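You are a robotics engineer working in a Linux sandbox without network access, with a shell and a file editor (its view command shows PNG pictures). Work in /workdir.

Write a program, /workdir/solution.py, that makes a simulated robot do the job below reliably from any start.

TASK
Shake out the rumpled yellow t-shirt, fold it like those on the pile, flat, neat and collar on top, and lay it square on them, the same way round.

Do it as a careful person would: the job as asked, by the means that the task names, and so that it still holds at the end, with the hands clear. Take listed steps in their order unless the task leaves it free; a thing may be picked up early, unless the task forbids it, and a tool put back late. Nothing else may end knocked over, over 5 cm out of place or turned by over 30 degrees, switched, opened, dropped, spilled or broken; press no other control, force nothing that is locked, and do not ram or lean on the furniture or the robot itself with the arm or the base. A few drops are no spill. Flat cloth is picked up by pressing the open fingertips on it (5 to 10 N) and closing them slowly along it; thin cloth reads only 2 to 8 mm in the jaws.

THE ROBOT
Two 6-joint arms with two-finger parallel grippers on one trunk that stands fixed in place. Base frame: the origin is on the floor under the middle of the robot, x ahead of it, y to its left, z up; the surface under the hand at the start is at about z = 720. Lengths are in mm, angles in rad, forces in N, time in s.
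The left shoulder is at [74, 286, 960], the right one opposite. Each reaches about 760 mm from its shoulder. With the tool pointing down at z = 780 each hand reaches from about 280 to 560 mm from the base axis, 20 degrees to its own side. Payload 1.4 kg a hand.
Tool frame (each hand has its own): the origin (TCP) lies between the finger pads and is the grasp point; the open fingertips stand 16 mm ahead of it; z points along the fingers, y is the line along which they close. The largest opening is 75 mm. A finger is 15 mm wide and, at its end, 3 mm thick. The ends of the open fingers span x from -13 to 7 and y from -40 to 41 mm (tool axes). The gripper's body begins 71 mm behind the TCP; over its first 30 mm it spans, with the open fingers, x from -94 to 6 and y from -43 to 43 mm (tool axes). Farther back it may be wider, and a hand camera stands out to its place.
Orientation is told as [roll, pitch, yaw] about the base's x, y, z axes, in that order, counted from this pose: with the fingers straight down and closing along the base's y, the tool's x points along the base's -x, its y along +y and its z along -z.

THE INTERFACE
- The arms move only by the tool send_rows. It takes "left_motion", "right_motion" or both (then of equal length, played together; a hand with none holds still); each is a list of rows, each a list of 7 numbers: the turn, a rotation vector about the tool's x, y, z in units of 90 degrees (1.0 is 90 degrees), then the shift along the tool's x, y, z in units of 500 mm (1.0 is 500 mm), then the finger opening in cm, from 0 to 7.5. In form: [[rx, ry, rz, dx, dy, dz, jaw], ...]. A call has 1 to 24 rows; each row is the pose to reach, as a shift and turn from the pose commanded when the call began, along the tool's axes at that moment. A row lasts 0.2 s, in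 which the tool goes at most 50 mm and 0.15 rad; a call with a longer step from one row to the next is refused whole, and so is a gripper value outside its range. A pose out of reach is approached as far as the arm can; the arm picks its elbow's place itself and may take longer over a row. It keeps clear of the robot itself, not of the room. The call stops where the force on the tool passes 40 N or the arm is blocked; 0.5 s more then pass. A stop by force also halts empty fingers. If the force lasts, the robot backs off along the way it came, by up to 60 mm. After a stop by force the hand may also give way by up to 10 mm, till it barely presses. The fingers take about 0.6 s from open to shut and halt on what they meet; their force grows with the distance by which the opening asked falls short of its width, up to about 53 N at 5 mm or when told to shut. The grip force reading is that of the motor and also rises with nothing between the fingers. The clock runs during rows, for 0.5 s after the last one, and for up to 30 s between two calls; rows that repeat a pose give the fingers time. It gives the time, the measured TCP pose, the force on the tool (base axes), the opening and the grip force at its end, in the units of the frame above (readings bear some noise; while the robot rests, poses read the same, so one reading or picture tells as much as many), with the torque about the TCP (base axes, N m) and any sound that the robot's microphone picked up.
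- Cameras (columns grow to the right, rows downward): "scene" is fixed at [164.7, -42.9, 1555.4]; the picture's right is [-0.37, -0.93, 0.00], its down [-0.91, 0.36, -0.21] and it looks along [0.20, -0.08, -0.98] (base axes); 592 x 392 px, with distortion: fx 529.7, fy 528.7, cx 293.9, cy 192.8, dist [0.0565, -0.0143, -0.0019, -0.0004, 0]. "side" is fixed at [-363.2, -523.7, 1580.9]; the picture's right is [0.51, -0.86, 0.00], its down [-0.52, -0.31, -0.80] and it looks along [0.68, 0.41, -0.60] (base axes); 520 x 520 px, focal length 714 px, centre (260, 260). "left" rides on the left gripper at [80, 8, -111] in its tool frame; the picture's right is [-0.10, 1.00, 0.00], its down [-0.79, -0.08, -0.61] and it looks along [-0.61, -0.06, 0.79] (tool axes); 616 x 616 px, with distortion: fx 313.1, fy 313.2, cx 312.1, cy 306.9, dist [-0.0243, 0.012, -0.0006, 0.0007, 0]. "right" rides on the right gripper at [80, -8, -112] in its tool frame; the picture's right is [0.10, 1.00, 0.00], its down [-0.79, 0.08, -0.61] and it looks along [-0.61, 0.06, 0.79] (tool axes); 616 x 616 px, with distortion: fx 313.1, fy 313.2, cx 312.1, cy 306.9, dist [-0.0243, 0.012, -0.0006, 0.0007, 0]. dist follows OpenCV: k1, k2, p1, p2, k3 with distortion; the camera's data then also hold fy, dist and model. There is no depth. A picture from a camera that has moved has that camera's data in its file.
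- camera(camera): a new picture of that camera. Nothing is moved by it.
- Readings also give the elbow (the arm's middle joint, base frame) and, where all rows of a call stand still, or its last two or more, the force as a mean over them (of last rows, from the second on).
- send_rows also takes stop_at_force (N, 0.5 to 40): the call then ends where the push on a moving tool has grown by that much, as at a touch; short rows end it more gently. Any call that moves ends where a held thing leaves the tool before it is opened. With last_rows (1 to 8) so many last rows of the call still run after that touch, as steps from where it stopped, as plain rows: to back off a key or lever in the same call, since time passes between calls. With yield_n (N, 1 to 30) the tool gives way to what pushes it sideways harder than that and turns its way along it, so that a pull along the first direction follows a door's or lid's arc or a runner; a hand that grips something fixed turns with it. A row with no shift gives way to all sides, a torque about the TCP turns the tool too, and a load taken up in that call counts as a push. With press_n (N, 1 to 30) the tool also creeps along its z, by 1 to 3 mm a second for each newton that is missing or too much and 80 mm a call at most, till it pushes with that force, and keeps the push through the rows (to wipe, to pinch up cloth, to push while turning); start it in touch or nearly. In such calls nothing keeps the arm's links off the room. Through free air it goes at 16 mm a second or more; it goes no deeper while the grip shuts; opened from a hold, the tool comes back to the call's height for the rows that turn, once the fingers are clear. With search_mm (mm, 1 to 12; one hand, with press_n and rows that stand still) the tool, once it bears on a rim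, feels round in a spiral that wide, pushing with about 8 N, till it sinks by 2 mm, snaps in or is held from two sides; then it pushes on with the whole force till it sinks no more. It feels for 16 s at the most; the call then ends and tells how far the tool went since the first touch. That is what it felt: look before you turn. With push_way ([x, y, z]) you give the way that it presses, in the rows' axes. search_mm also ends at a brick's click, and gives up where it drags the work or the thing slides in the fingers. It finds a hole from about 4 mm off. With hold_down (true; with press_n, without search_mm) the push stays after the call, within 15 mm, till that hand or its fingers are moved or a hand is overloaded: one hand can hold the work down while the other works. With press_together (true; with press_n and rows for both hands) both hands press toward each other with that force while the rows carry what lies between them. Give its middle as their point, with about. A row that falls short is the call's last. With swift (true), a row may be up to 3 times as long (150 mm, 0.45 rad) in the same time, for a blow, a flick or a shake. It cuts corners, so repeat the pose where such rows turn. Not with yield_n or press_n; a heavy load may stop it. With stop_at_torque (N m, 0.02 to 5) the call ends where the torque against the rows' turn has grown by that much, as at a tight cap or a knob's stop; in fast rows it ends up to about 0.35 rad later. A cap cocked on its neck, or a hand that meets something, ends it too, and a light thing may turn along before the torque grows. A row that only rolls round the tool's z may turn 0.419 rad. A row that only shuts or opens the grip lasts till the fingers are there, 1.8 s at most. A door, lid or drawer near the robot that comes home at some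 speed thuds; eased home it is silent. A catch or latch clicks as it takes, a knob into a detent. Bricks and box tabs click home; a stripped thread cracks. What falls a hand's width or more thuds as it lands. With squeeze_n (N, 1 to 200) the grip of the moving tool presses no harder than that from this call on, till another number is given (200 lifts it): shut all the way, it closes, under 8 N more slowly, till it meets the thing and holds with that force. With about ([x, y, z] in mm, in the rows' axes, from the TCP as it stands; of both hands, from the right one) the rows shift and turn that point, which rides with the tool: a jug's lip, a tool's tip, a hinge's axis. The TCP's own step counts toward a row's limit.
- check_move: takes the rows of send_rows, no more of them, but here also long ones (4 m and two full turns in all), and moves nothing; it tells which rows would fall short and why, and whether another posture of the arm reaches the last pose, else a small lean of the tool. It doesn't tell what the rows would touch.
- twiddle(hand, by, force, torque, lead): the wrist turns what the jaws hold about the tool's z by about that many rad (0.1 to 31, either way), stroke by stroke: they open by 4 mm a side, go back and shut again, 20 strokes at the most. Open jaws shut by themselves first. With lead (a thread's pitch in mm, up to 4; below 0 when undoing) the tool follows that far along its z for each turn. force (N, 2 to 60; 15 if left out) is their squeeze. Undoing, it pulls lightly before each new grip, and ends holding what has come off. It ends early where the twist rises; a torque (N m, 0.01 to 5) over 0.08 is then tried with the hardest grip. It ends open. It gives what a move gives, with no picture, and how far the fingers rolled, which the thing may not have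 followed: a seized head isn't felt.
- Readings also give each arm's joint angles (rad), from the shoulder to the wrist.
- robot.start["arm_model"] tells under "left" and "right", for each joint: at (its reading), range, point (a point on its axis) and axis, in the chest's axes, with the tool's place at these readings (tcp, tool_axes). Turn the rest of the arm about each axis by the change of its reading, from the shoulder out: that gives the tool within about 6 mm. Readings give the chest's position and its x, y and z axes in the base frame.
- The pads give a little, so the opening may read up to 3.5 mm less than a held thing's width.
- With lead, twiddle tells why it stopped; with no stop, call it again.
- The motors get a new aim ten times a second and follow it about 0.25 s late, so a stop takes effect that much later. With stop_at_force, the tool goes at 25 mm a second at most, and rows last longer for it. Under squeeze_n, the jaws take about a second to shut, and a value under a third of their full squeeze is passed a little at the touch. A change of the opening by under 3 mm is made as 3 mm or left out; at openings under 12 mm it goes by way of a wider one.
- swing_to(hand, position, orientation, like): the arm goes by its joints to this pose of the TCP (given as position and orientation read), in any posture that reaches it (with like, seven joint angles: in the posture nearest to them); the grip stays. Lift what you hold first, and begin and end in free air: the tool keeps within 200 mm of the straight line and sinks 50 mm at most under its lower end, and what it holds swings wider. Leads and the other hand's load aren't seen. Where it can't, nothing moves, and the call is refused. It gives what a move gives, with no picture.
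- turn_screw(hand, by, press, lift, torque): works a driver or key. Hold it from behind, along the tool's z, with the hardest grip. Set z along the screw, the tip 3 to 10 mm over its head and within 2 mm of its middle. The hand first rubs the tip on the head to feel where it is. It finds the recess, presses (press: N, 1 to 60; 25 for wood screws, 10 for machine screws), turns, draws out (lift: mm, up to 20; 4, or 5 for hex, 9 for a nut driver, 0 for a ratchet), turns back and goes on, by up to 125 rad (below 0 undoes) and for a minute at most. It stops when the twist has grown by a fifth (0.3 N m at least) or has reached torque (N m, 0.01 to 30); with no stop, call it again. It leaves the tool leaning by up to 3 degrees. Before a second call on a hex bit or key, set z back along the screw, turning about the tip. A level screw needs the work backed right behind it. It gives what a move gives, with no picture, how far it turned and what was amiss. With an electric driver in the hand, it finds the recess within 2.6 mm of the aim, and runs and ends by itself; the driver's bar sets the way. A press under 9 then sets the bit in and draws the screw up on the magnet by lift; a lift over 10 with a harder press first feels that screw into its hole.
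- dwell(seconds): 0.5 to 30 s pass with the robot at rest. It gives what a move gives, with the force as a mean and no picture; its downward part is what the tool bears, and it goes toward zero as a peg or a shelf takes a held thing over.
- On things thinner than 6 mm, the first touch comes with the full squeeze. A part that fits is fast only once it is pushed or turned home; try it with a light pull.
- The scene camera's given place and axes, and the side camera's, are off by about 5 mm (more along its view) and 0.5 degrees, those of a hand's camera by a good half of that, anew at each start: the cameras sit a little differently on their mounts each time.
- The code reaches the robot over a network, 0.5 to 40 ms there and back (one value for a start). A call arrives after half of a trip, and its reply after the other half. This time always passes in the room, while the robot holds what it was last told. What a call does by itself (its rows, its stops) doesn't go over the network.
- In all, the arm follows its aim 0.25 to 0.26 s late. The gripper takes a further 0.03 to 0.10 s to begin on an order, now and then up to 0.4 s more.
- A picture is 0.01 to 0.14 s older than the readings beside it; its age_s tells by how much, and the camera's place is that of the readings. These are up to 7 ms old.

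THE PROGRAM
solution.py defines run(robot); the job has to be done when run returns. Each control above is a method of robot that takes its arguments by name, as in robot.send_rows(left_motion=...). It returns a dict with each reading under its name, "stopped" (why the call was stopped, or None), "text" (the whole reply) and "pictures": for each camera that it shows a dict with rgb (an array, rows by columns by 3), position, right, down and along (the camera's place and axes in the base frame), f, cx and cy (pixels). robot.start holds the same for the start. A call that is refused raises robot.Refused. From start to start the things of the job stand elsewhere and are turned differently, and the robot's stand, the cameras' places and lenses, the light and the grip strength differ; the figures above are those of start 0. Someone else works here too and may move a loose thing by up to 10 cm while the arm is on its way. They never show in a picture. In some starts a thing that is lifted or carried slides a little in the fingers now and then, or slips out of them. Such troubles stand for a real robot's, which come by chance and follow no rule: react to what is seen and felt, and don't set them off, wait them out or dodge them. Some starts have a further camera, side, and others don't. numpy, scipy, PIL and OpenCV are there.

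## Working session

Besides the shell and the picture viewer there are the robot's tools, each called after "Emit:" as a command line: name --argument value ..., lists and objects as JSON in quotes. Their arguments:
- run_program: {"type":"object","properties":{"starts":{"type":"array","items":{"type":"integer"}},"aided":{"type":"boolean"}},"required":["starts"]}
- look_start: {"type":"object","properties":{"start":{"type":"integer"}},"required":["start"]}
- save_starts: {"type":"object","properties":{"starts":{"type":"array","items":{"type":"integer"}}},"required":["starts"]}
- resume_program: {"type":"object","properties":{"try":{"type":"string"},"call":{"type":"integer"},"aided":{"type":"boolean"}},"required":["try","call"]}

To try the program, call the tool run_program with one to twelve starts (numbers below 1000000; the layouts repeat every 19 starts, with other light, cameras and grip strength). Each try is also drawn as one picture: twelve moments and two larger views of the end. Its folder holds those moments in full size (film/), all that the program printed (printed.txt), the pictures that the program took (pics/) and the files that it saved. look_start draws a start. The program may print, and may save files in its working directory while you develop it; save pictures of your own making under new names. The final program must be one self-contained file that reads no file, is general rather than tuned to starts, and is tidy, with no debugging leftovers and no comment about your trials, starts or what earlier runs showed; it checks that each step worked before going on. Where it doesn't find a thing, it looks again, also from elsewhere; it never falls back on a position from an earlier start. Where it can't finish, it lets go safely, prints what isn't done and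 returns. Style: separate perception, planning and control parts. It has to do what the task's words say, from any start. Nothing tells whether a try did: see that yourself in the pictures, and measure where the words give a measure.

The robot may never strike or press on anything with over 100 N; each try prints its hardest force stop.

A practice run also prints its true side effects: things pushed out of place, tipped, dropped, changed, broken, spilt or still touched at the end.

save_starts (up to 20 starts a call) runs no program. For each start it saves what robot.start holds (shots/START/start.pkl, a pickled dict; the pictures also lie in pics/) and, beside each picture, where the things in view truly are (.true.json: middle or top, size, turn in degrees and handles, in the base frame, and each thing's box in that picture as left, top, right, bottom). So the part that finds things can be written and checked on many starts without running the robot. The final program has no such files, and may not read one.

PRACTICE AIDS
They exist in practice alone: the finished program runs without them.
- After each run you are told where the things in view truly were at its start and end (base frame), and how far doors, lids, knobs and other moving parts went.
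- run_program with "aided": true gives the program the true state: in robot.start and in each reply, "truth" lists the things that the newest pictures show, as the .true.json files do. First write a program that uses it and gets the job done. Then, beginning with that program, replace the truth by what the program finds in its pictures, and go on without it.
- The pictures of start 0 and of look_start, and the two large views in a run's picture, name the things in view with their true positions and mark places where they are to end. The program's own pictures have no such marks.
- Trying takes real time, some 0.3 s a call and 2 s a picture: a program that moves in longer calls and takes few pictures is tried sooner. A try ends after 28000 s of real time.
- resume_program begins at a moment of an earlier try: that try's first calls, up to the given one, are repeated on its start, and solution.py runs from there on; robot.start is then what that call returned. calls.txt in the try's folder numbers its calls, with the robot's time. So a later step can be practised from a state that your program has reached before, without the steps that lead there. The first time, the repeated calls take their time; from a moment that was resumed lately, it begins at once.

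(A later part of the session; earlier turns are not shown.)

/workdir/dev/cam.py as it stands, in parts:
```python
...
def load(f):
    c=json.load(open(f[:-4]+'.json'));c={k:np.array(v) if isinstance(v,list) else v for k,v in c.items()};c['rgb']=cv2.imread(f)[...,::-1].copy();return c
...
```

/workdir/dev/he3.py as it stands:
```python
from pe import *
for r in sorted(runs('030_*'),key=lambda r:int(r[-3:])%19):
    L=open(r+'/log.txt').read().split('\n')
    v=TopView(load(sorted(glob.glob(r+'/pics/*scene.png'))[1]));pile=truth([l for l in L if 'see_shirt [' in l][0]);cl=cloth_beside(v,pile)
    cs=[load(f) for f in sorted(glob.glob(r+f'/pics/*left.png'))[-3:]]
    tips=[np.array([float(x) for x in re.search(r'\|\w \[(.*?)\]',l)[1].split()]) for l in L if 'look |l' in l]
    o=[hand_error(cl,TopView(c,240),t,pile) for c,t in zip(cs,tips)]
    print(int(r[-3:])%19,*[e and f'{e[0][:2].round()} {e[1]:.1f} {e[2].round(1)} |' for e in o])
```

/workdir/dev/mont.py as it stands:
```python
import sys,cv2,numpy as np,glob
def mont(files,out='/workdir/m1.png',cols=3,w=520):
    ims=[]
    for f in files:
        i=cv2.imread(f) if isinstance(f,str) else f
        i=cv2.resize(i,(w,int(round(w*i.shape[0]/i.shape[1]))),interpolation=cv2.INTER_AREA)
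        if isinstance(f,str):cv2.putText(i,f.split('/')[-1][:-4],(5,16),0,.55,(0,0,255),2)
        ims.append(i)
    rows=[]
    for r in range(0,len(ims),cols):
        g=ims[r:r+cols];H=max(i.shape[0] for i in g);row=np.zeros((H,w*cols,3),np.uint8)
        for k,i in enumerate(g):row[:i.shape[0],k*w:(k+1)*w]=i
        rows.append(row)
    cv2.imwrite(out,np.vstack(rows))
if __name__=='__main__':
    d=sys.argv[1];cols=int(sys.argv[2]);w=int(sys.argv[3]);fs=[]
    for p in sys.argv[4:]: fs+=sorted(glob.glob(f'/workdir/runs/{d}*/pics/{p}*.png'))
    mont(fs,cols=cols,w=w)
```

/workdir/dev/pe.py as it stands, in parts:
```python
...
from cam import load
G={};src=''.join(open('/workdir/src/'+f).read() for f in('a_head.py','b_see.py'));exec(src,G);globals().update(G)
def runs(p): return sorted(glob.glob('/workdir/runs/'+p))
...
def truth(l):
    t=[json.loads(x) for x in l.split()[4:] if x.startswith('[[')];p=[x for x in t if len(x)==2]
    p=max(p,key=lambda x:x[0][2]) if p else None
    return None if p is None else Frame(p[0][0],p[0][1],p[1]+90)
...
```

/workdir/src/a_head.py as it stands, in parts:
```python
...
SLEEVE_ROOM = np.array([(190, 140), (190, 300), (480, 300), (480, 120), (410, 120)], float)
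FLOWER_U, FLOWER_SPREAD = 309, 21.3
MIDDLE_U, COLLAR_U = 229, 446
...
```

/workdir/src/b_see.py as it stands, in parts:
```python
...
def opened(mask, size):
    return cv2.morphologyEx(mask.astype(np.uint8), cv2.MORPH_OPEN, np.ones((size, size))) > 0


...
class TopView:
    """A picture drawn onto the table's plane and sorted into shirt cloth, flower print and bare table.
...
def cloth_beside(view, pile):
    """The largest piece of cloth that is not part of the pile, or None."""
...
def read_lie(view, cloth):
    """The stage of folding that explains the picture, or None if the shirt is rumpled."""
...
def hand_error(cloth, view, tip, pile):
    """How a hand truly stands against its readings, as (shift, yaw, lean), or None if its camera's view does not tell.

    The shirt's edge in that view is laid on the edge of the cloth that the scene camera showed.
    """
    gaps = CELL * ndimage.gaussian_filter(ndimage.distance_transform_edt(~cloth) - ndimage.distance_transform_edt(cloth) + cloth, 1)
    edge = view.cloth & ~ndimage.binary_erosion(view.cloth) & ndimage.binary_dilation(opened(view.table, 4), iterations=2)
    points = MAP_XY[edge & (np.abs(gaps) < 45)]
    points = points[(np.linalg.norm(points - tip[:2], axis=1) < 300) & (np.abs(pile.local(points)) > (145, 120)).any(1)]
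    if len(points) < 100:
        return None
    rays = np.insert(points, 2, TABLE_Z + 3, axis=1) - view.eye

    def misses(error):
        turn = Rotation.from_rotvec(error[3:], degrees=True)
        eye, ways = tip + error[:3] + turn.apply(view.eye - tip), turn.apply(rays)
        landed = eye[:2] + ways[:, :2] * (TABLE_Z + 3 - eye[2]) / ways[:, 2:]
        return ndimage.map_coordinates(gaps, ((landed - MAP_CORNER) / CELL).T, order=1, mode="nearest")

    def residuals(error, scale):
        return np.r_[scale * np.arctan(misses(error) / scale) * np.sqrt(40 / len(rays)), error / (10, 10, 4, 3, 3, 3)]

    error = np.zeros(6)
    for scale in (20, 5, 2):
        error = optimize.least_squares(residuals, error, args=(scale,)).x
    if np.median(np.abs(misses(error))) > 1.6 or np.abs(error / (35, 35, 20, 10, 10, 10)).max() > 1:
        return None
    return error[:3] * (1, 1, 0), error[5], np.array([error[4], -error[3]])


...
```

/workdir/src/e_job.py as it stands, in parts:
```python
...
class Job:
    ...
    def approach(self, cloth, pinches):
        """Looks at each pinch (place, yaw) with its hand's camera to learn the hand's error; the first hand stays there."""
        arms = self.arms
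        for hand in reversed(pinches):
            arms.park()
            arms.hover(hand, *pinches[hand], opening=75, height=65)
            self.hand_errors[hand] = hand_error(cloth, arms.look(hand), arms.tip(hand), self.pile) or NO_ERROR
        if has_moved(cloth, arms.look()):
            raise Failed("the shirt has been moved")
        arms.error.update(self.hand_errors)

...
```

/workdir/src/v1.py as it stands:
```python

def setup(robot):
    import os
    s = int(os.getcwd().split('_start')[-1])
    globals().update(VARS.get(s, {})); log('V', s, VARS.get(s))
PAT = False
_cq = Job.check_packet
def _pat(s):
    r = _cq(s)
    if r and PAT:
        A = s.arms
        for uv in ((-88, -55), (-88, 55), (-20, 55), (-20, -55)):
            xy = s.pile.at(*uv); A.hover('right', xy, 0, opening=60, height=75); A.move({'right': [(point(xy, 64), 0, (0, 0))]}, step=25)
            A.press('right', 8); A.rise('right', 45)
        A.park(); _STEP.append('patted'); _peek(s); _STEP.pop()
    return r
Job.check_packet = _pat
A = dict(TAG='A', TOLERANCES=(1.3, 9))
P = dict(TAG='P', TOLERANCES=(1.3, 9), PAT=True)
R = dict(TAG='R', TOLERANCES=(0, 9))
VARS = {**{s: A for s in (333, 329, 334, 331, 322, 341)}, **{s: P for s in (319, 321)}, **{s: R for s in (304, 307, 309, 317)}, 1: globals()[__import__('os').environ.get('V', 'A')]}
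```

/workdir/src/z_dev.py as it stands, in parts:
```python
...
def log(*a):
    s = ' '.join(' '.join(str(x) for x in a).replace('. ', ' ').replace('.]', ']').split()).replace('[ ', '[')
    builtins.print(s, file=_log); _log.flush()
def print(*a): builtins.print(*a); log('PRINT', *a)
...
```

View /workdir/m1.png

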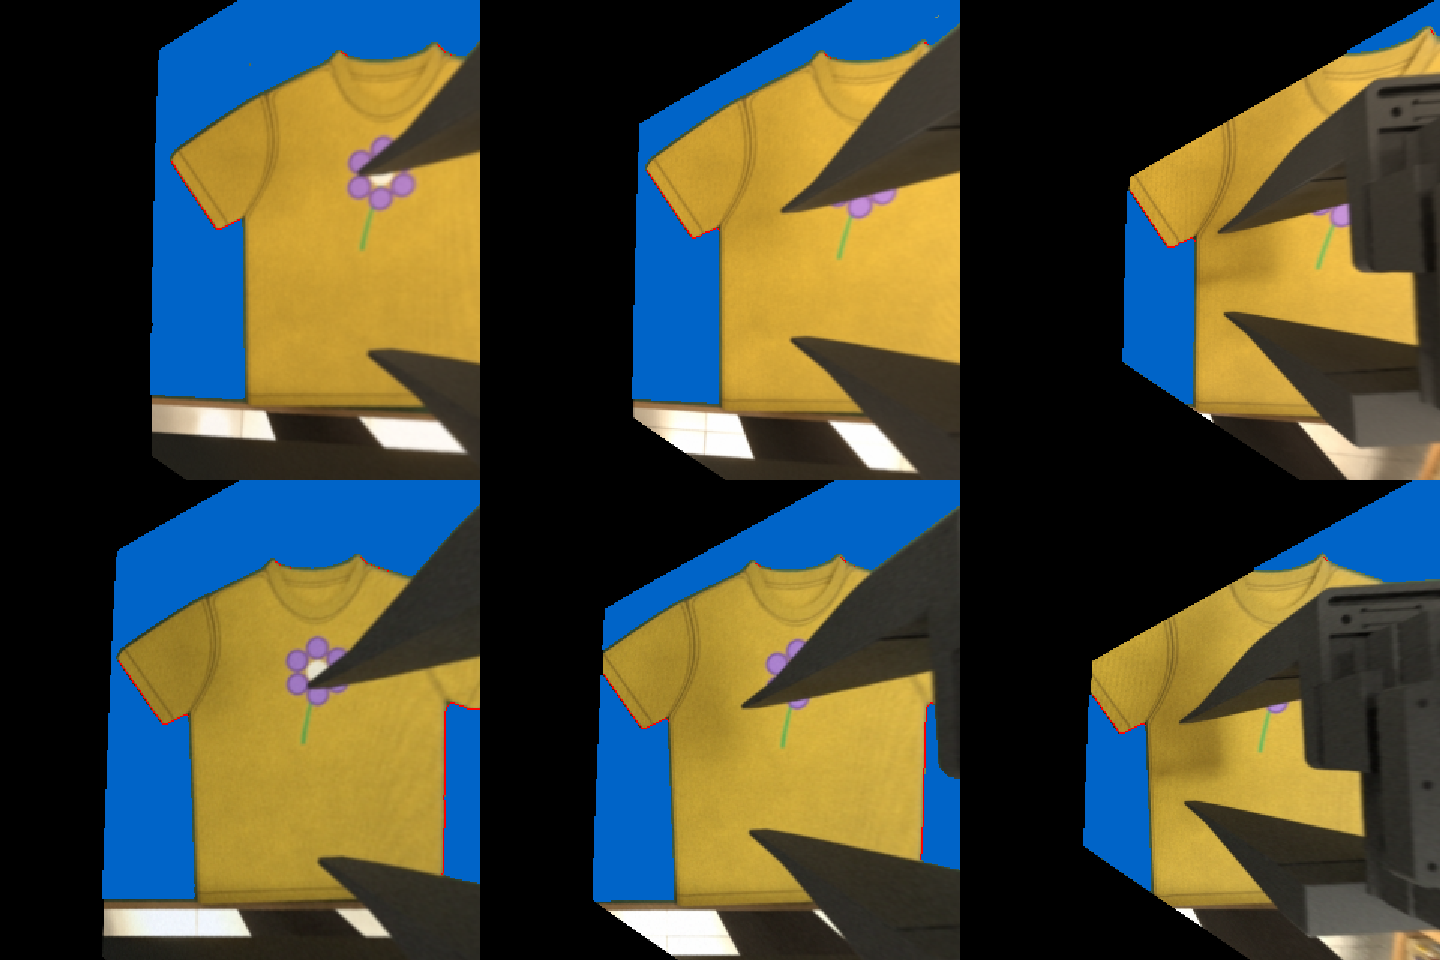

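```bash
cd /workdir/src; python3 - <<'E'
def sub(f,a,b):
    s=open(f).read(); assert s.count(a)==1,(f,a,s.count(a)); open(f,'w').write(s.replace(a,b))
sub('b_see.py','    return cv2.morphologyEx(mask.astype(np.uint8), cv2.MORPH_OPEN, np.ones((size, size))) > 0','    return ndimage.binary_opening(mask, np.ones((size, size)))')
sub('b_see.py','opened(view.table, 4), iterations=2)','opened(view.table, 4), iterations=3)')
E
cd ../dev; python3 he3.py; python3 - <<'E'
from pe import *
o=[]
for r in runs('030_*'):
    L=open(r+'/log.txt').read().split('\n');v=TopView(load(sorted(glob.glob(r+'/pics/*scene.png'))[1]));pile=truth([l for l in L if 'see_shirt [' in l][0]);l=read_lie(v,cloth_beside(v,pile));o.append(l.flower)
print(np.mean(o,0),np.std(o,0))
E
```

```text
0 [-3.  1.] 5.1 [0.3 2. ] | [-4. -4.] 4.6 [-0.2 -0.1] | [-5. -1.] 4.8 [-0.2  0.9] |
3 [ 1. -2.] -2.6 [-1.4 -1.8] | [ 1. -3.] -3.0 [-1.3 -2.2] | [ 2. -2.] -2.8 [-1.2 -1.3] |
6 [  6. -13.] 1.2 [-5.   2.4] | [  6. -13.] 1.3 [-5.   2.4] | [  7. -16.] 1.2 [-5.3  2.6] |
6 [ -1. -21.] 2.0 [-4.5  1.7] | [ -2. -23.] 1.7 [-4.6  1.8] | [  0. -23.] 1.8 [-4.5  1.8] |
7 [ 3. -2.] 2.5 [-2.   1.5] | [ 3. -2.] 2.3 [-2.   1.3] | [ 2. -1.] 2.3 [-1.8  1.7] |
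10 [ 5. 15.] 1.9 [ 6.9 -4.1] | [ 5. 16.] 2.1 [ 7.1 -4.3] | [ 3. 20.] 3.0 [ 3.5 -2.1] |
10 [ 2. 16.] 2.4 [ 6.9 -2.6] | [ 0. 15.] 2.1 [ 7.  -2.6] | [-0. 17.] 3.0 [ 5.  -2.4] |
13 [-3. -3.] -2.0 [-2.2 -1.7] | [-2. -4.] -2.0 [-1.8 -2. ] | [ 0. -5.] -1.9 [-1.5 -1.5] |
14 [8. 0.] -1.7 [-0.4  0.4] | [ 5. -1.] -2.2 [-1.   0.9] | [ 4. -4.] -2.5 [ 0.1 -1.3] |
15 [2. 5.] -0.6 [ 2.9 -0.7] | [1. 3.] -0.7 [ 2.4 -1.3] | [3. 2.] -0.6 [ 2.  -0.7] |
16 [  2. -12.] 0.3 [-0.4 -1.3] | [  3. -15.] -0.2 [-0.6 -1.6] | [  4. -16.] -0.1 [-0.4 -1.9] |
17 [3. 3.] -0.9 [ 2.4 -1.2] | [4. 4.] -0.9 [ 2.5 -1.2] | [5. 4.] -0.9 [ 2.5 -1. ] |
[3.05894045e+02 3.73575428e-02] [1.05041483 0.75176981]
```

```bash
cd /workdir/src; sed -i 's/FLOWER_U, FLOWER_SPREAD = 309, 21.3/FLOWER_U, FLOWER_SPREAD = 306, 21.3/' a_head.py; sed -i 's/opening=75, height=65)/opening=75, height=95)/' e_job.py; ./mk.sh z_dev.py v1.py; V=P timeout 500 python3 fake.py "((190,-10,-2),(371,-388,0))"
```

```text
1109 /workdir/solution.py
Fold 1 is not quite neat: bulges
Fold 2 is not quite neat: bulges
F(378,-390,0.0) 283.3000000000001
```

Emit:
run_program --starts '[333,329,334,331,322,341,319,321,304,307,309,317]' --aided true

```text
start 333: the program ran to its end; ended at 149 s after 101 calls; force stops 0; side effects: none; picture: runs/031_start333/film.png
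truly, at the start (base frame, mm): yellow t-shirt middle [401.0, 25.0, 722.0], its own corners (two of the hem, then the upper outer ends) [[159.0, 177.0, 722.0], [181.0, -156.0, 722.0], [532.0, -219.0, 723.0], [499.0, 285.0, 723.0]], the middle of its top edge [604.0, 38.0, 722.0], 100% lying open; checked tea towel middle [364.0, 460.0, 733.0], its own corners [[203.0, 354.0, 721.0], [487.0, 314.0, 721.0], [517.0, 567.0, 721.0], [239.0, 579.0, 721.0]], 48% lying open; folded yellow t-shirt middle [371.0, -388.0, 751.0], turned -89.0 degrees; folded yellow t-shirt middle [369.0, -385.0, 730.0], turned -91.0 degrees
truly, at the end (base frame, mm): yellow t-shirt middle [374.0, -387.0, 778.0], its own corners (two of the hem, then the upper outer ends) [[438.0, -402.0, 763.0], [468.0, -408.0, 763.0], [423.0, -353.0, 791.0], [434.0, -351.0, 762.0]], the middle of its top edge [475.0, -379.0, 766.0], 24% lying open; folded yellow t-shirt middle [369.0, -389.0, 751.0], turned -88.0 degrees; folded yellow t-shirt middle [369.0, -389.0, 730.0], turned -90.0 degrees; checked tea towel middle [364.0, 460.0, 733.0], its own corners [[203.0, 354.0, 721.0], [487.0, 314.0, 721.0], [517.0, 567.0, 721.0], [239.0, 579.0, 721.0]], 48% lying open
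Fold 1 is not quite neat: bulges

start 329: the program ran to its end; ended at 150 s after 104 calls; force stops 0; side effects: none; picture: runs/031_start329/film.png
truly, at the start (base frame, mm): yellow t-shirt middle [396.0, 24.0, 722.0], its own corners (two of the hem, then the upper outer ends) [[161.0, 185.0, 722.0], [169.0, -148.0, 722.0], [517.0, -225.0, 723.0], [505.0, 279.0, 723.0]], the middle of its top edge [599.0, 29.0, 722.0], 100% lying open; folded yellow t-shirt middle [371.0, -388.0, 751.0], turned -89.0 degrees; folded yellow t-shirt middle [369.0, -385.0, 730.0], turned -91.0 degrees; checked tea towel middle [364.0, 460.0, 733.0], its own corners [[203.0, 354.0, 721.0], [487.0, 313.0, 721.0], [517.0, 566.0, 721.0], [240.0, 579.0, 721.0]], 48% lying open
truly, at the end (base frame, mm): yellow t-shirt middle [377.0, -399.0, 776.0], its own corners (two of the hem, then the upper outer ends) [[466.0, -410.0, 763.0], [467.0, -420.0, 763.0], [383.0, -380.0, 773.0], [399.0, -393.0, 763.0]], the middle of its top edge [490.0, -393.0, 767.0], 27% lying open; folded yellow t-shirt middle [398.0, -382.0, 751.0], turned -89.0 degrees; checked tea towel middle [364.0, 460.0, 733.0], its own corners [[203.0, 354.0, 721.0], [487.0, 313.0, 721.0], [517.0, 566.0, 721.0], [240.0, 579.0, 721.0]], 48% lying open; folded yellow t-shirt middle [397.0, -384.0, 730.0], turned -90.0 degrees
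Fold 1 is not quite neat: creases

start 334: the program ran to its end; ended at 166 s after 123 calls; force stops 0; side effects: none; picture: runs/031_start334/film.png
truly, at the start (base frame, mm): yellow t-shirt middle [554.0, -95.0, 722.0], its own corners (two of the hem, then the upper outer ends) [[325.0, 74.0, 722.0], [321.0, -259.0, 722.0], [666.0, -349.0, 723.0], [672.0, 156.0, 723.0]], the middle of its top edge [757.0, -98.0, 722.0], 100% lying open; folded yellow t-shirt middle [471.0, -488.0, 751.0], turned -89.0 degrees; folded yellow t-shirt middle [469.0, -485.0, 730.0], turned -91.0 degrees; checked tea towel middle [464.0, 360.0, 733.0], its own corners [[303.0, 254.0, 721.0], [587.0, 213.0, 721.0], [617.0, 466.0, 721.0], [340.0, 479.0, 721.0]], 48% lying open
truly, at the end (base frame, mm): yellow t-shirt middle [476.0, -473.0, 775.0], its own corners (two of the hem, then the upper outer ends) [[594.0, -455.0, 763.0], [533.0, -499.0, 778.0], [506.0, -446.0, 784.0], [500.0, -415.0, 763.0]], the middle of its top edge [580.0, -464.0, 769.0], 26% lying open; folded yellow t-shirt middle [484.0, -476.0, 751.0], turned -90.0 degrees; checked tea towel middle [464.0, 360.0, 733.0], its own corners [[301.0, 255.0, 721.0], [587.0, 213.0, 721.0], [617.0, 466.0, 721.0], [340.0, 479.0, 721.0]], 48% lying open; folded yellow t-shirt middle [484.0, -477.0, 730.0], turned -90.0 degrees
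Fold 1 is not quite neat: creases

start 331: the program ran to its end; ended at 150 s after 117 calls; force stops 0; side effects: none; picture: runs/031_start331/film.png
truly, at the start (base frame, mm): yellow t-shirt middle [466.0, -85.0, 722.0], its own corners (two of the hem, then the upper outer ends) [[238.0, 86.0, 722.0], [231.0, -246.0, 722.0], [575.0, -340.0, 723.0], [587.0, 164.0, 723.0]], the middle of its top edge [669.0, -90.0, 722.0], 100% lying open; folded yellow t-shirt middle [421.0, -488.0, 751.0], turned -89.0 degrees; folded yellow t-shirt middle [419.0, -485.0, 730.0], turned -91.0 degrees; checked tea towel middle [414.0, 360.0, 733.0], its own corners [[253.0, 254.0, 721.0], [537.0, 213.0, 721.0], [567.0, 466.0, 721.0], [290.0, 479.0, 721.0]], 48% lying open
truly, at the end (base frame, mm): yellow t-shirt middle [431.0, -485.0, 775.0], its own corners (two of the hem, then the upper outer ends) [[552.0, -454.0, 764.0], [523.0, -466.0, 763.0], [452.0, -434.0, 774.0], [460.0, -436.0, 763.0]], the middle of its top edge [532.0, -473.0, 778.0], 25% lying open; folded yellow t-shirt middle [423.0, -482.0, 751.0], turned -90.0 degrees; checked tea towel middle [414.0, 360.0, 733.0], its own corners [[253.0, 254.0, 721.0], [537.0, 213.0, 721.0], [567.0, 466.0, 721.0], [290.0, 479.0, 721.0]], 48% lying open; folded yellow t-shirt middle [424.0, -483.0, 730.0], turned -90.0 degrees

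start 322: the program ran to its end; ended at 501 s after 313 calls; force stops 0; side effects: none; picture: runs/031_start322/film.png
truly, at the start (base frame, mm): yellow t-shirt middle [302.0, 144.0, 747.0], its own corners (two of the hem, then the upper outer ends) [[294.0, 137.0, 721.0], [351.0, 153.0, 721.0], [390.0, 163.0, 722.0], [213.0, 121.0, 721.0]], the middle of its top edge [403.0, 108.0, 723.0], 24% lying open; folded yellow t-shirt middle [371.0, -388.0, 751.0], turned -89.0 degrees; folded yellow t-shirt middle [369.0, -385.0, 730.0], turned -91.0 degrees; checked tea towel middle [364.0, 460.0, 733.0], its own corners [[203.0, 354.0, 721.0], [487.0, 313.0, 721.0], [517.0, 566.0, 721.0], [240.0, 579.0, 721.0]], 48% lying open
truly, at the end (base frame, mm): yellow t-shirt middle [363.0, 40.0, 726.0], its own corners (two of the hem, then the upper outer ends) [[215.0, -193.0, 722.0], [521.0, -174.0, 731.0], [559.0, 158.0, 722.0], [249.0, 136.0, 721.0]], the middle of its top edge [338.0, 230.0, 722.0], 86% lying open; folded yellow t-shirt middle [371.0, -388.0, 751.0], turned -89.0 degrees; checked tea towel middle [364.0, 460.0, 733.0], its own corners [[203.0, 354.0, 721.0], [487.0, 313.0, 721.0], [517.0, 566.0, 721.0], [240.0, 579.0, 721.0]], 48% lying open; folded yellow t-shirt middle [369.0, -385.0, 730.0], turned -91.0 degrees
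Trouble: the right hand did not get to its place
Trouble: the right hand did not get to its place
Trouble: the right hand did not get to its place
Trouble: the right hand did not get to its place
Trouble: the right hand did not get to its place
Trouble: the right hand did not get to its place
Trouble: the right hand did not get to its place

start 341: the program ran to its end; ended at 243 s after 287 calls; force stops 0; side effects: none; picture: runs/031_start341/film.png
truly, at the start (base frame, mm): yellow t-shirt middle [302.0, 144.0, 747.0], its own corners (two of the hem, then the upper outer ends) [[294.0, 137.0, 721.0], [351.0, 153.0, 721.0], [390.0, 163.0, 722.0], [213.0, 121.0, 721.0]], the middle of its top edge [403.0, 108.0, 723.0], 24% lying open; folded yellow t-shirt middle [371.0, -388.0, 751.0], turned -89.0 degrees; folded yellow t-shirt middle [369.0, -385.0, 730.0], turned -91.0 degrees; checked tea towel middle [364.0, 460.0, 733.0], its own corners [[203.0, 354.0, 721.0], [487.0, 313.0, 721.0], [517.0, 566.0, 721.0], [240.0, 579.0, 721.0]], 48% lying open
truly, at the end (base frame, mm): yellow t-shirt middle [305.0, 142.0, 742.0], its own corners (two of the hem, then the upper outer ends) [[294.0, 138.0, 721.0], [351.0, 157.0, 721.0], [391.0, 167.0, 723.0], [212.0, 119.0, 722.0]], the middle of its top edge [413.0, 111.0, 722.0], 25% lying open; checked tea towel middle [364.0, 460.0, 733.0], its own corners [[203.0, 354.0, 721.0], [487.0, 313.0, 721.0], [517.0, 566.0, 721.0], [240.0, 579.0, 721.0]], 48% lying open
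Trouble: the right hand could not pinch the cloth
Trouble: the left hand did not get to its place
Trouble: the left hand did not get to its place
Trouble: the left hand did not get to its place
Trouble: the left hand did not get to its place
Trouble: the left hand did not get to its place
Trouble: the left hand did not get to its place
Trouble: the left hand did not get to its place
Trouble: the left hand did not get to its place
Trouble: the left hand did not get to its place
Trouble: the left hand did not get to its place
Trouble: the left hand did not get to its place
Trouble: the left hand did not get to its place
Trouble: the left hand did not get to its place
Trouble: the left hand did not get to its place
Trouble: the left hand did not get to its place
Trouble: the left hand did not get to its place
Trouble: the left hand did not get to its place
Trouble: the left hand did not get to its place
Trouble: the left hand did not get to its place
Trouble: the left hand did not get to its place
Trouble: the left hand did not get to its place
Trouble: the left hand did not get to its place
Trouble: the left hand did not get to its place
Trouble: the left hand did not get to its place
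Trouble: the left hand did not get to its place
Trouble: the left hand did not get to its place
Trouble: the left hand did not get to its place
Trouble: the left hand did not get to its place
Trouble: the left hand did not get to its place
Trouble: the left hand did not get to its place
Trouble: the left hand did not get to its place
Trouble: the left hand did not get to its place
Trouble: the left hand did not get to its place
Trouble: the left hand did not get to its place
Trouble: the left hand did not get to its place
Trouble: the left hand did not get to its place
Trouble: the left hand did not get to its place
Trouble: the left hand did not get to its place
Trouble: the left hand did not get to its place
Not done: the shirt is not folded on the pile
Not done: the left hand did not get to its place

start 319: the program ran to its end; ended at 169 s after 122 calls; force stops 0; side effects: none; picture: runs/031_start319/film.png
truly, at the start (base frame, mm): yellow t-shirt middle [397.0, 70.0, 722.0], its own corners (two of the hem, then the upper outer ends) [[159.0, 228.0, 722.0], [172.0, -105.0, 722.0], [521.0, -178.0, 723.0], [502.0, 327.0, 723.0]], the middle of its top edge [600.0, 78.0, 722.0], 100% lying open; folded yellow t-shirt middle [371.0, -338.0, 751.0], turned -89.0 degrees; folded yellow t-shirt middle [369.0, -335.0, 730.0], turned -91.0 degrees; checked tea towel middle [364.0, 510.0, 733.0], its own corners [[203.0, 404.0, 721.0], [487.0, 363.0, 721.0], [517.0, 616.0, 721.0], [240.0, 629.0, 721.0]], 48% lying open
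truly, at the end (base frame, mm): yellow t-shirt middle [391.0, -336.0, 773.0], its own corners (two of the hem, then the upper outer ends) [[475.0, -345.0, 763.0], [493.0, -387.0, 763.0], [418.0, -321.0, 772.0], [412.0, -321.0, 763.0]], the middle of its top edge [502.0, -316.0, 764.0], 28% lying open; folded yellow t-shirt middle [389.0, -326.0, 751.0], turned -87.0 degrees; folded yellow t-shirt middle [389.0, -327.0, 730.0], turned -88.0 degrees; checked tea towel middle [364.0, 510.0, 733.0], its own corners [[203.0, 404.0, 721.0], [487.0, 363.0, 721.0], [517.0, 616.0, 721.0], [240.0, 629.0, 721.0]], 48% lying open
Fold 1 is not quite neat: overhang

start 321: the program ran to its end; ended at 155 s after 109 calls; force stops 0; side effects: none; picture: runs/031_start321/film.png
truly, at the start (base frame, mm): yellow t-shirt middle [460.0, 110.0, 722.0], its own corners (two of the hem, then the upper outer ends) [[221.0, 266.0, 722.0], [236.0, -67.0, 722.0], [586.0, -137.0, 723.0], [563.0, 368.0, 723.0]], the middle of its top edge [663.0, 119.0, 722.0], 100% lying open; folded yellow t-shirt middle [371.0, -288.0, 751.0], turned -89.0 degrees; folded yellow t-shirt middle [369.0, -285.0, 730.0], turned -91.0 degrees; checked tea towel middle [364.0, 560.0, 733.0], its own corners [[203.0, 454.0, 721.0], [487.0, 414.0, 721.0], [517.0, 667.0, 721.0], [239.0, 679.0, 721.0]], 48% lying open
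truly, at the end (base frame, mm): yellow t-shirt middle [376.0, -288.0, 774.0], its own corners (two of the hem, then the upper outer ends) [[469.0, -303.0, 770.0], [449.0, -292.0, 778.0], [373.0, -258.0, 771.0], [455.0, -292.0, 762.0]], the middle of its top edge [489.0, -278.0, 767.0], 26% lying open; folded yellow t-shirt middle [378.0, -281.0, 751.0], turned -89.0 degrees; folded yellow t-shirt middle [378.0, -282.0, 730.0], turned -90.0 degrees; checked tea towel middle [364.0, 560.0, 733.0], its own corners [[203.0, 454.0, 721.0], [487.0, 414.0, 721.0], [517.0, 667.0, 721.0], [239.0, 679.0, 721.0]], 48% lying open

start 304: the program ran to its end; ended at 477 s after 311 calls; force stops 0; side effects: none; picture: runs/031_start304/film.png
truly, at the start (base frame, mm): yellow t-shirt middle [422.0, -74.0, 722.0], its own corners (two of the hem, then the upper outer ends) [[198.0, 102.0, 722.0], [183.0, -230.0, 722.0], [525.0, -332.0, 723.0], [548.0, 172.0, 723.0]], the middle of its top edge [625.0, -84.0, 722.0], 100% lying open; folded yellow t-shirt middle [371.0, -488.0, 751.0], turned -89.0 degrees; checked tea towel middle [364.0, 360.0, 733.0], its own corners [[203.0, 254.0, 721.0], [487.0, 213.0, 721.0], [517.0, 466.0, 721.0], [240.0, 479.0, 721.0]], 48% lying open; folded yellow t-shirt middle [369.0, -485.0, 730.0], turned -91.0 degrees
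truly, at the end (base frame, mm): yellow t-shirt middle [479.0, -52.0, 728.0], its own corners (two of the hem, then the upper outer ends) [[243.0, 86.0, 730.0], [295.0, -220.0, 733.0], [634.0, -189.0, 734.0], [552.0, 77.0, 721.0]], the middle of its top edge [664.0, -49.0, 722.0], 81% lying open; folded yellow t-shirt middle [383.0, -475.0, 751.0], turned -90.0 degrees; folded yellow t-shirt middle [382.0, -477.0, 730.0], turned -90.0 degrees; checked tea towel middle [363.0, 359.0, 733.0], its own corners [[203.0, 254.0, 721.0], [427.0, 201.0, 721.0], [529.0, 467.0, 721.0], [240.0, 479.0, 721.0]], 49% lying open
Trouble: the right hand did not get to its place

start 307: the program ran to its end; ended at 485 s after 332 calls; force stops 0; side effects: none; picture: runs/031_start307/film.png
truly, at the start (base frame, mm): yellow t-shirt middle [434.0, 25.0, 722.0], its own corners (two of the hem, then the upper outer ends) [[200.0, 187.0, 722.0], [206.0, -146.0, 722.0], [554.0, -225.0, 723.0], [544.0, 279.0, 723.0]], the middle of its top edge [637.0, 29.0, 722.0], 100% lying open; folded yellow t-shirt middle [371.0, -388.0, 751.0], turned -89.0 degrees; checked tea towel middle [364.0, 460.0, 733.0], its own corners [[203.0, 354.0, 721.0], [487.0, 313.0, 721.0], [517.0, 566.0, 721.0], [240.0, 579.0, 721.0]], 48% lying open; folded yellow t-shirt middle [369.0, -385.0, 730.0], turned -91.0 degrees
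truly, at the end (base frame, mm): yellow t-shirt middle [393.0, -385.0, 775.0], its own corners (two of the hem, then the upper outer ends) [[429.0, -405.0, 763.0], [458.0, -446.0, 766.0], [454.0, -379.0, 765.0], [415.0, -386.0, 763.0]], the middle of its top edge [508.0, -351.0, 763.0], 29% lying open; folded yellow t-shirt middle [410.0, -386.0, 751.0], turned -90.0 degrees; checked tea towel middle [364.0, 460.0, 733.0], its own corners [[203.0, 354.0, 721.0], [487.0, 313.0, 721.0], [517.0, 566.0, 721.0], [240.0, 579.0, 721.0]], 48% lying open; folded yellow t-shirt middle [410.0, -386.0, 730.0], turned -91.0 degrees
Trouble: the left hand did not get to its place
Trouble: the left hand did not get to its place
Fold 2 is not quite neat: creases

start 309: the program ran to its end; ended at 467 s after 340 calls; force stops 0; side effects: none; picture: runs/031_start309/film.png
truly, at the start (base frame, mm): yellow t-shirt middle [435.0, -31.0, 722.0], its own corners (two of the hem, then the upper outer ends) [[215.0, 151.0, 722.0], [193.0, -182.0, 722.0], [533.0, -290.0, 723.0], [566.0, 214.0, 723.0]], the middle of its top edge [638.0, -44.0, 722.0], 100% lying open; folded yellow t-shirt middle [371.0, -438.0, 751.0], turned -89.0 degrees; folded yellow t-shirt middle [369.0, -435.0, 730.0], turned -91.0 degrees; checked tea towel middle [364.0, 410.0, 733.0], its own corners [[203.0, 304.0, 721.0], [487.0, 263.0, 721.0], [517.0, 516.0, 721.0], [240.0, 529.0, 721.0]], 48% lying open
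truly, at the end (base frame, mm): yellow t-shirt middle [455.0, -105.0, 737.0], its own corners (two of the hem, then the upper outer ends) [[472.0, 148.0, 730.0], [483.0, -19.0, 722.0], [497.0, -229.0, 721.0], [435.0, 3.0, 723.0]], the middle of its top edge [429.0, -237.0, 746.0], 31% lying open; folded yellow t-shirt middle [384.0, -429.0, 751.0], turned -90.0 degrees; checked tea towel middle [364.0, 410.0, 733.0], its own corners [[203.0, 304.0, 721.0], [485.0, 263.0, 721.0], [517.0, 516.0, 721.0], [240.0, 529.0, 721.0]], 48% lying open; folded yellow t-shirt middle [382.0, -432.0, 730.0], turned -90.0 degrees
Trouble: the left hand did not get to its place
Trouble: the left hand did not get to its place
Trouble: the right hand did not get to its place
Trouble: the right hand did not get to its place
Trouble: the right hand did not get to its place
Trouble: the right hand did not get to its place

start 317: the program ran to its end; ended at 487 s after 341 calls; force stops 0; side effects: none; picture: runs/031_start317/film.png
truly, at the start (base frame, mm): yellow t-shirt middle [415.0, 63.0, 722.0], its own corners (two of the hem, then the upper outer ends) [[182.0, 227.0, 722.0], [186.0, -106.0, 722.0], [533.0, -188.0, 723.0], [527.0, 317.0, 723.0]], the middle of its top edge [618.0, 65.0, 722.0], 100% lying open; folded yellow t-shirt middle [371.0, -338.0, 751.0], turned -89.0 degrees; folded yellow t-shirt middle [369.0, -335.0, 730.0], turned -91.0 degrees; checked tea towel middle [364.0, 510.0, 733.0], its own corners [[203.0, 404.0, 721.0], [487.0, 363.0, 721.0], [517.0, 616.0, 721.0], [240.0, 629.0, 721.0]], 48% lying open
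truly, at the end (base frame, mm): yellow t-shirt middle [382.0, 91.0, 726.0], its own corners (two of the hem, then the upper outer ends) [[506.0, -115.0, 733.0], [235.0, -100.0, 726.0], [277.0, 241.0, 736.0], [606.0, 97.0, 721.0]], the middle of its top edge [425.0, 261.0, 723.0], 79% lying open; folded yellow t-shirt middle [387.0, -327.0, 751.0], turned -91.0 degrees; checked tea towel middle [364.0, 510.0, 733.0], its own corners [[203.0, 404.0, 721.0], [487.0, 363.0, 721.0], [517.0, 616.0, 721.0], [240.0, 629.0, 721.0]], 48% lying open; folded yellow t-shirt middle [383.0, -330.0, 730.0], turned -91.0 degrees
Trouble: the right hand did not get to its place
Trouble: the right hand did not get to its place
Trouble: the left hand did not get to its place
Trouble: the right hand did not get to its place
Trouble: the right hand did not get to its place
```

```bash
cd /workdir/dev; cat > s2.sh <<'E'
cd /workdir/runs; for r in $1_*; do echo "== $r L$(( ${r#*start} % 19 ))"; grep -e "= hand_error" -e "= packet" -e "fold_sides Lie" $r/log.txt | head -${2:-7} | sed "s/  = hand_error//; s/np.float64//g; s/array//g; s/[(')]//g; s/> [0-9]* fold_sides//; s/real.*//; s/= hand_error//" | tr '\n' ';' | tr -s ' '; echo; done
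E
bash s2.sh 031; python3 pk.py '031_*' 6 310
```

```text
== 031_start304 L0
 [2., 3], 0.4, [-1.7, 0.3]; [-2., 17], 5.4, [-0.4, 1.6]; Lie1 F36,57,2.3 e210 m0.007 fl[307 -5] ; [-15., 7], 4.9, [-3.5, 1.5]; [1., 7], 1.0, [-1 , 1.4];= packet F366,-193,-4.1 {over: 0.41, some: 0.67, coll: 0.64, bulg: 0.18, crea: 0.62}; [-11., 9], 6.6, [-4.3, 3.1];
== 031_start307 L3
 [13., 8], 2.9, [1 , -0.5]; [16., 11], -2.0, [-1.6, -1.3]; Lie1 F39,102,0.6 e211 m0.007 fl[306 -7] ; [5., 19], -2.7, [-4 , -0.1]; [7., 7], 2.6, [0.3, 1.8];= packet F386,-162,0.2 {over: 0.57, some: 0.89, coll: 0.27, bulg: 0.5, crea: 1.0};= packet F386,-164,-0.8 {over: 0.53, some: 0.78, coll: 0.32, bulg: 0.46, crea: 1.0};
== 031_start309 L5
 [2., -6], 1.3, [-1.3, 0.9]; [7., 7], -2.1, [1.2, -0.6]; Lie1 F37,97,0.0 e216 m0.003 fl[306 -5] ; [-0., 8], -2.1, [-0.2, -1.2]; [3., -1], 1.5, [1 , 0.5];= packet F376,-162,-0.2 {over: 0.46, some: 0.76, coll: 0.31, bulg: 0.36, crea: 0.55}; [-11., 16], 0.1, [-5.8, 7.6];
== 031_start317 L13
 [-2., -6], -4.9, [-2.5, 1.9]; [-1., -6], -2.5, [-1.7, -2.2]; Lie1 F39,112,-0.0 e215 m0.011 fl[308 -5] ; [0., 7], -3.5, [-2.8, -0.3]; [2., -1], -4.5, [-0.5, 1.2];= packet F382,-160,-0.2 {over: 0.29, some: 0.79, coll: 0.42, bulg: -0.15, crea: 0.51}; [-9., -0], -5.1, [-4.2, 3.9];
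== 031_start319 L15
 [5., -15], 1.4, [1.8, 5.4]; [-0., 7], -0.7, [2.1, -1.9]; Lie1 F48,98,2.6 e216 m0.005 fl[303 -4] ; [-3., 14], -1.7, [1.9, -1.8]; None;= packet F408,-150,-1.1 {over: 1.25, some: 0.61, coll: 0.41, bulg: -0.16, crea: 0.56};
== 031_start321 L17
 [0., 1], 0.6, [-1.7, 0.2]; [-3., -0], -0.9, [1.8, -1.6]; Lie1 F39,107,-0.6 e211 m0.011 fl[308 -5] ; [-0., 13], -2.0, [-0.2, -1.3]; [-1., -0], 0.6, [-2.2, 1.5];= packet F366,-153,0.3 {over: 0.5, some: 0.82, coll: 0.65, bulg: 0.14, crea: 0.5};
== 031_start322 L18
 [6., 1], 3.3, [2.8, 0.5]; [-2., 5], 1.7, [0.5, -3.1]; [4., 3], 3.5, [1.3, 1.4]; [-3., 13], 1.4, [0.9, 1.1]; [2., 2], 3.7, [0.9, 1.2]; [1., 10], 1.8, [1.6, 0 ]; [3., 1], 4.2, [1.5, 1.6];
== 031_start329 L6
 [-7., 0], -3.8, [-1.8, -2 ]; [-4., -6], 2.3, [-5 , 1.3]; Lie1 F35,106,-0.0 e218 m0.008 fl[306 -3] ; [-8., -5], 1.5, [-4.9, 3.8]; [11., 10], -2.8, [-2.6, -4.4];= packet F368,-175,-4.5 {over: 0.18, some: 0.48, coll: 0.66, bulg: 0.71, crea: 1.22};= packet F366,-174,-4.5 {over: 0.16, some: 0.47, coll: 0.69, bulg: 0.77, crea: 1.18};
== 031_start331 L8
 [-1., 8], 1.1, [0 , -2.4]; [-13., 28], 1.4, [0.4, -2.2]; Lie1 F52,89,-5.7 e217 m0.017 fl[298 -1] ; [2., 20], 0.5, [2.5, 4.5]; [3., -2], -2.2, [2.9, 5.6];= packet F419,-209,-0.8 {over: 0.51, some: 0.38, coll: 0.26, bulg: 0.34, crea: 0.59};= packet F419,-213,0.2 {over: 0.58, some: 0.51, coll: 0.2, bulg: 0.34, crea: 0.55};
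== 031_start333 L10
 [-11., -5], -3.3, [-0.3, -2.1]; [-10., 15], 2.5, [6.4, -3.9]; Lie1 F66,137,-9.9 e216 m0.010 fl[303 -7] ; [4., 21], 1.8, [5.8, -5.5]; [7., 3], -2.9, [2.9, -1.3];= packet F388,-183,-3.9 {over: 0.48, some: 1.02, coll: 0.22, bulg: 1.2, crea: 1.03};
== 031_start334 L11
 [1., -2], -8.0, [-0.6, 0.1]; [-19., 1], 6.2, [-0.8, 1 ]; Lie1 F73,95,-4.7 e220 m0.010 fl[303 0] ; [5., -2], 4.6, [-3.6, -0.8]; None;= packet F464,-212,-4.2 {over: -0.1, some: 0.31, coll: 0.32, bulg: 0.39, crea: 1.11};= packet F464,-214,-5.2 {over: -0.14, some: 0.32, coll: 0.33, bulg: 0.51, crea: 1.1};
== 031_start341 L18
 [18., -1], 3.4, [2.5, 0.4]; [14., -2], 2.8, [0.3, -3.4];
```

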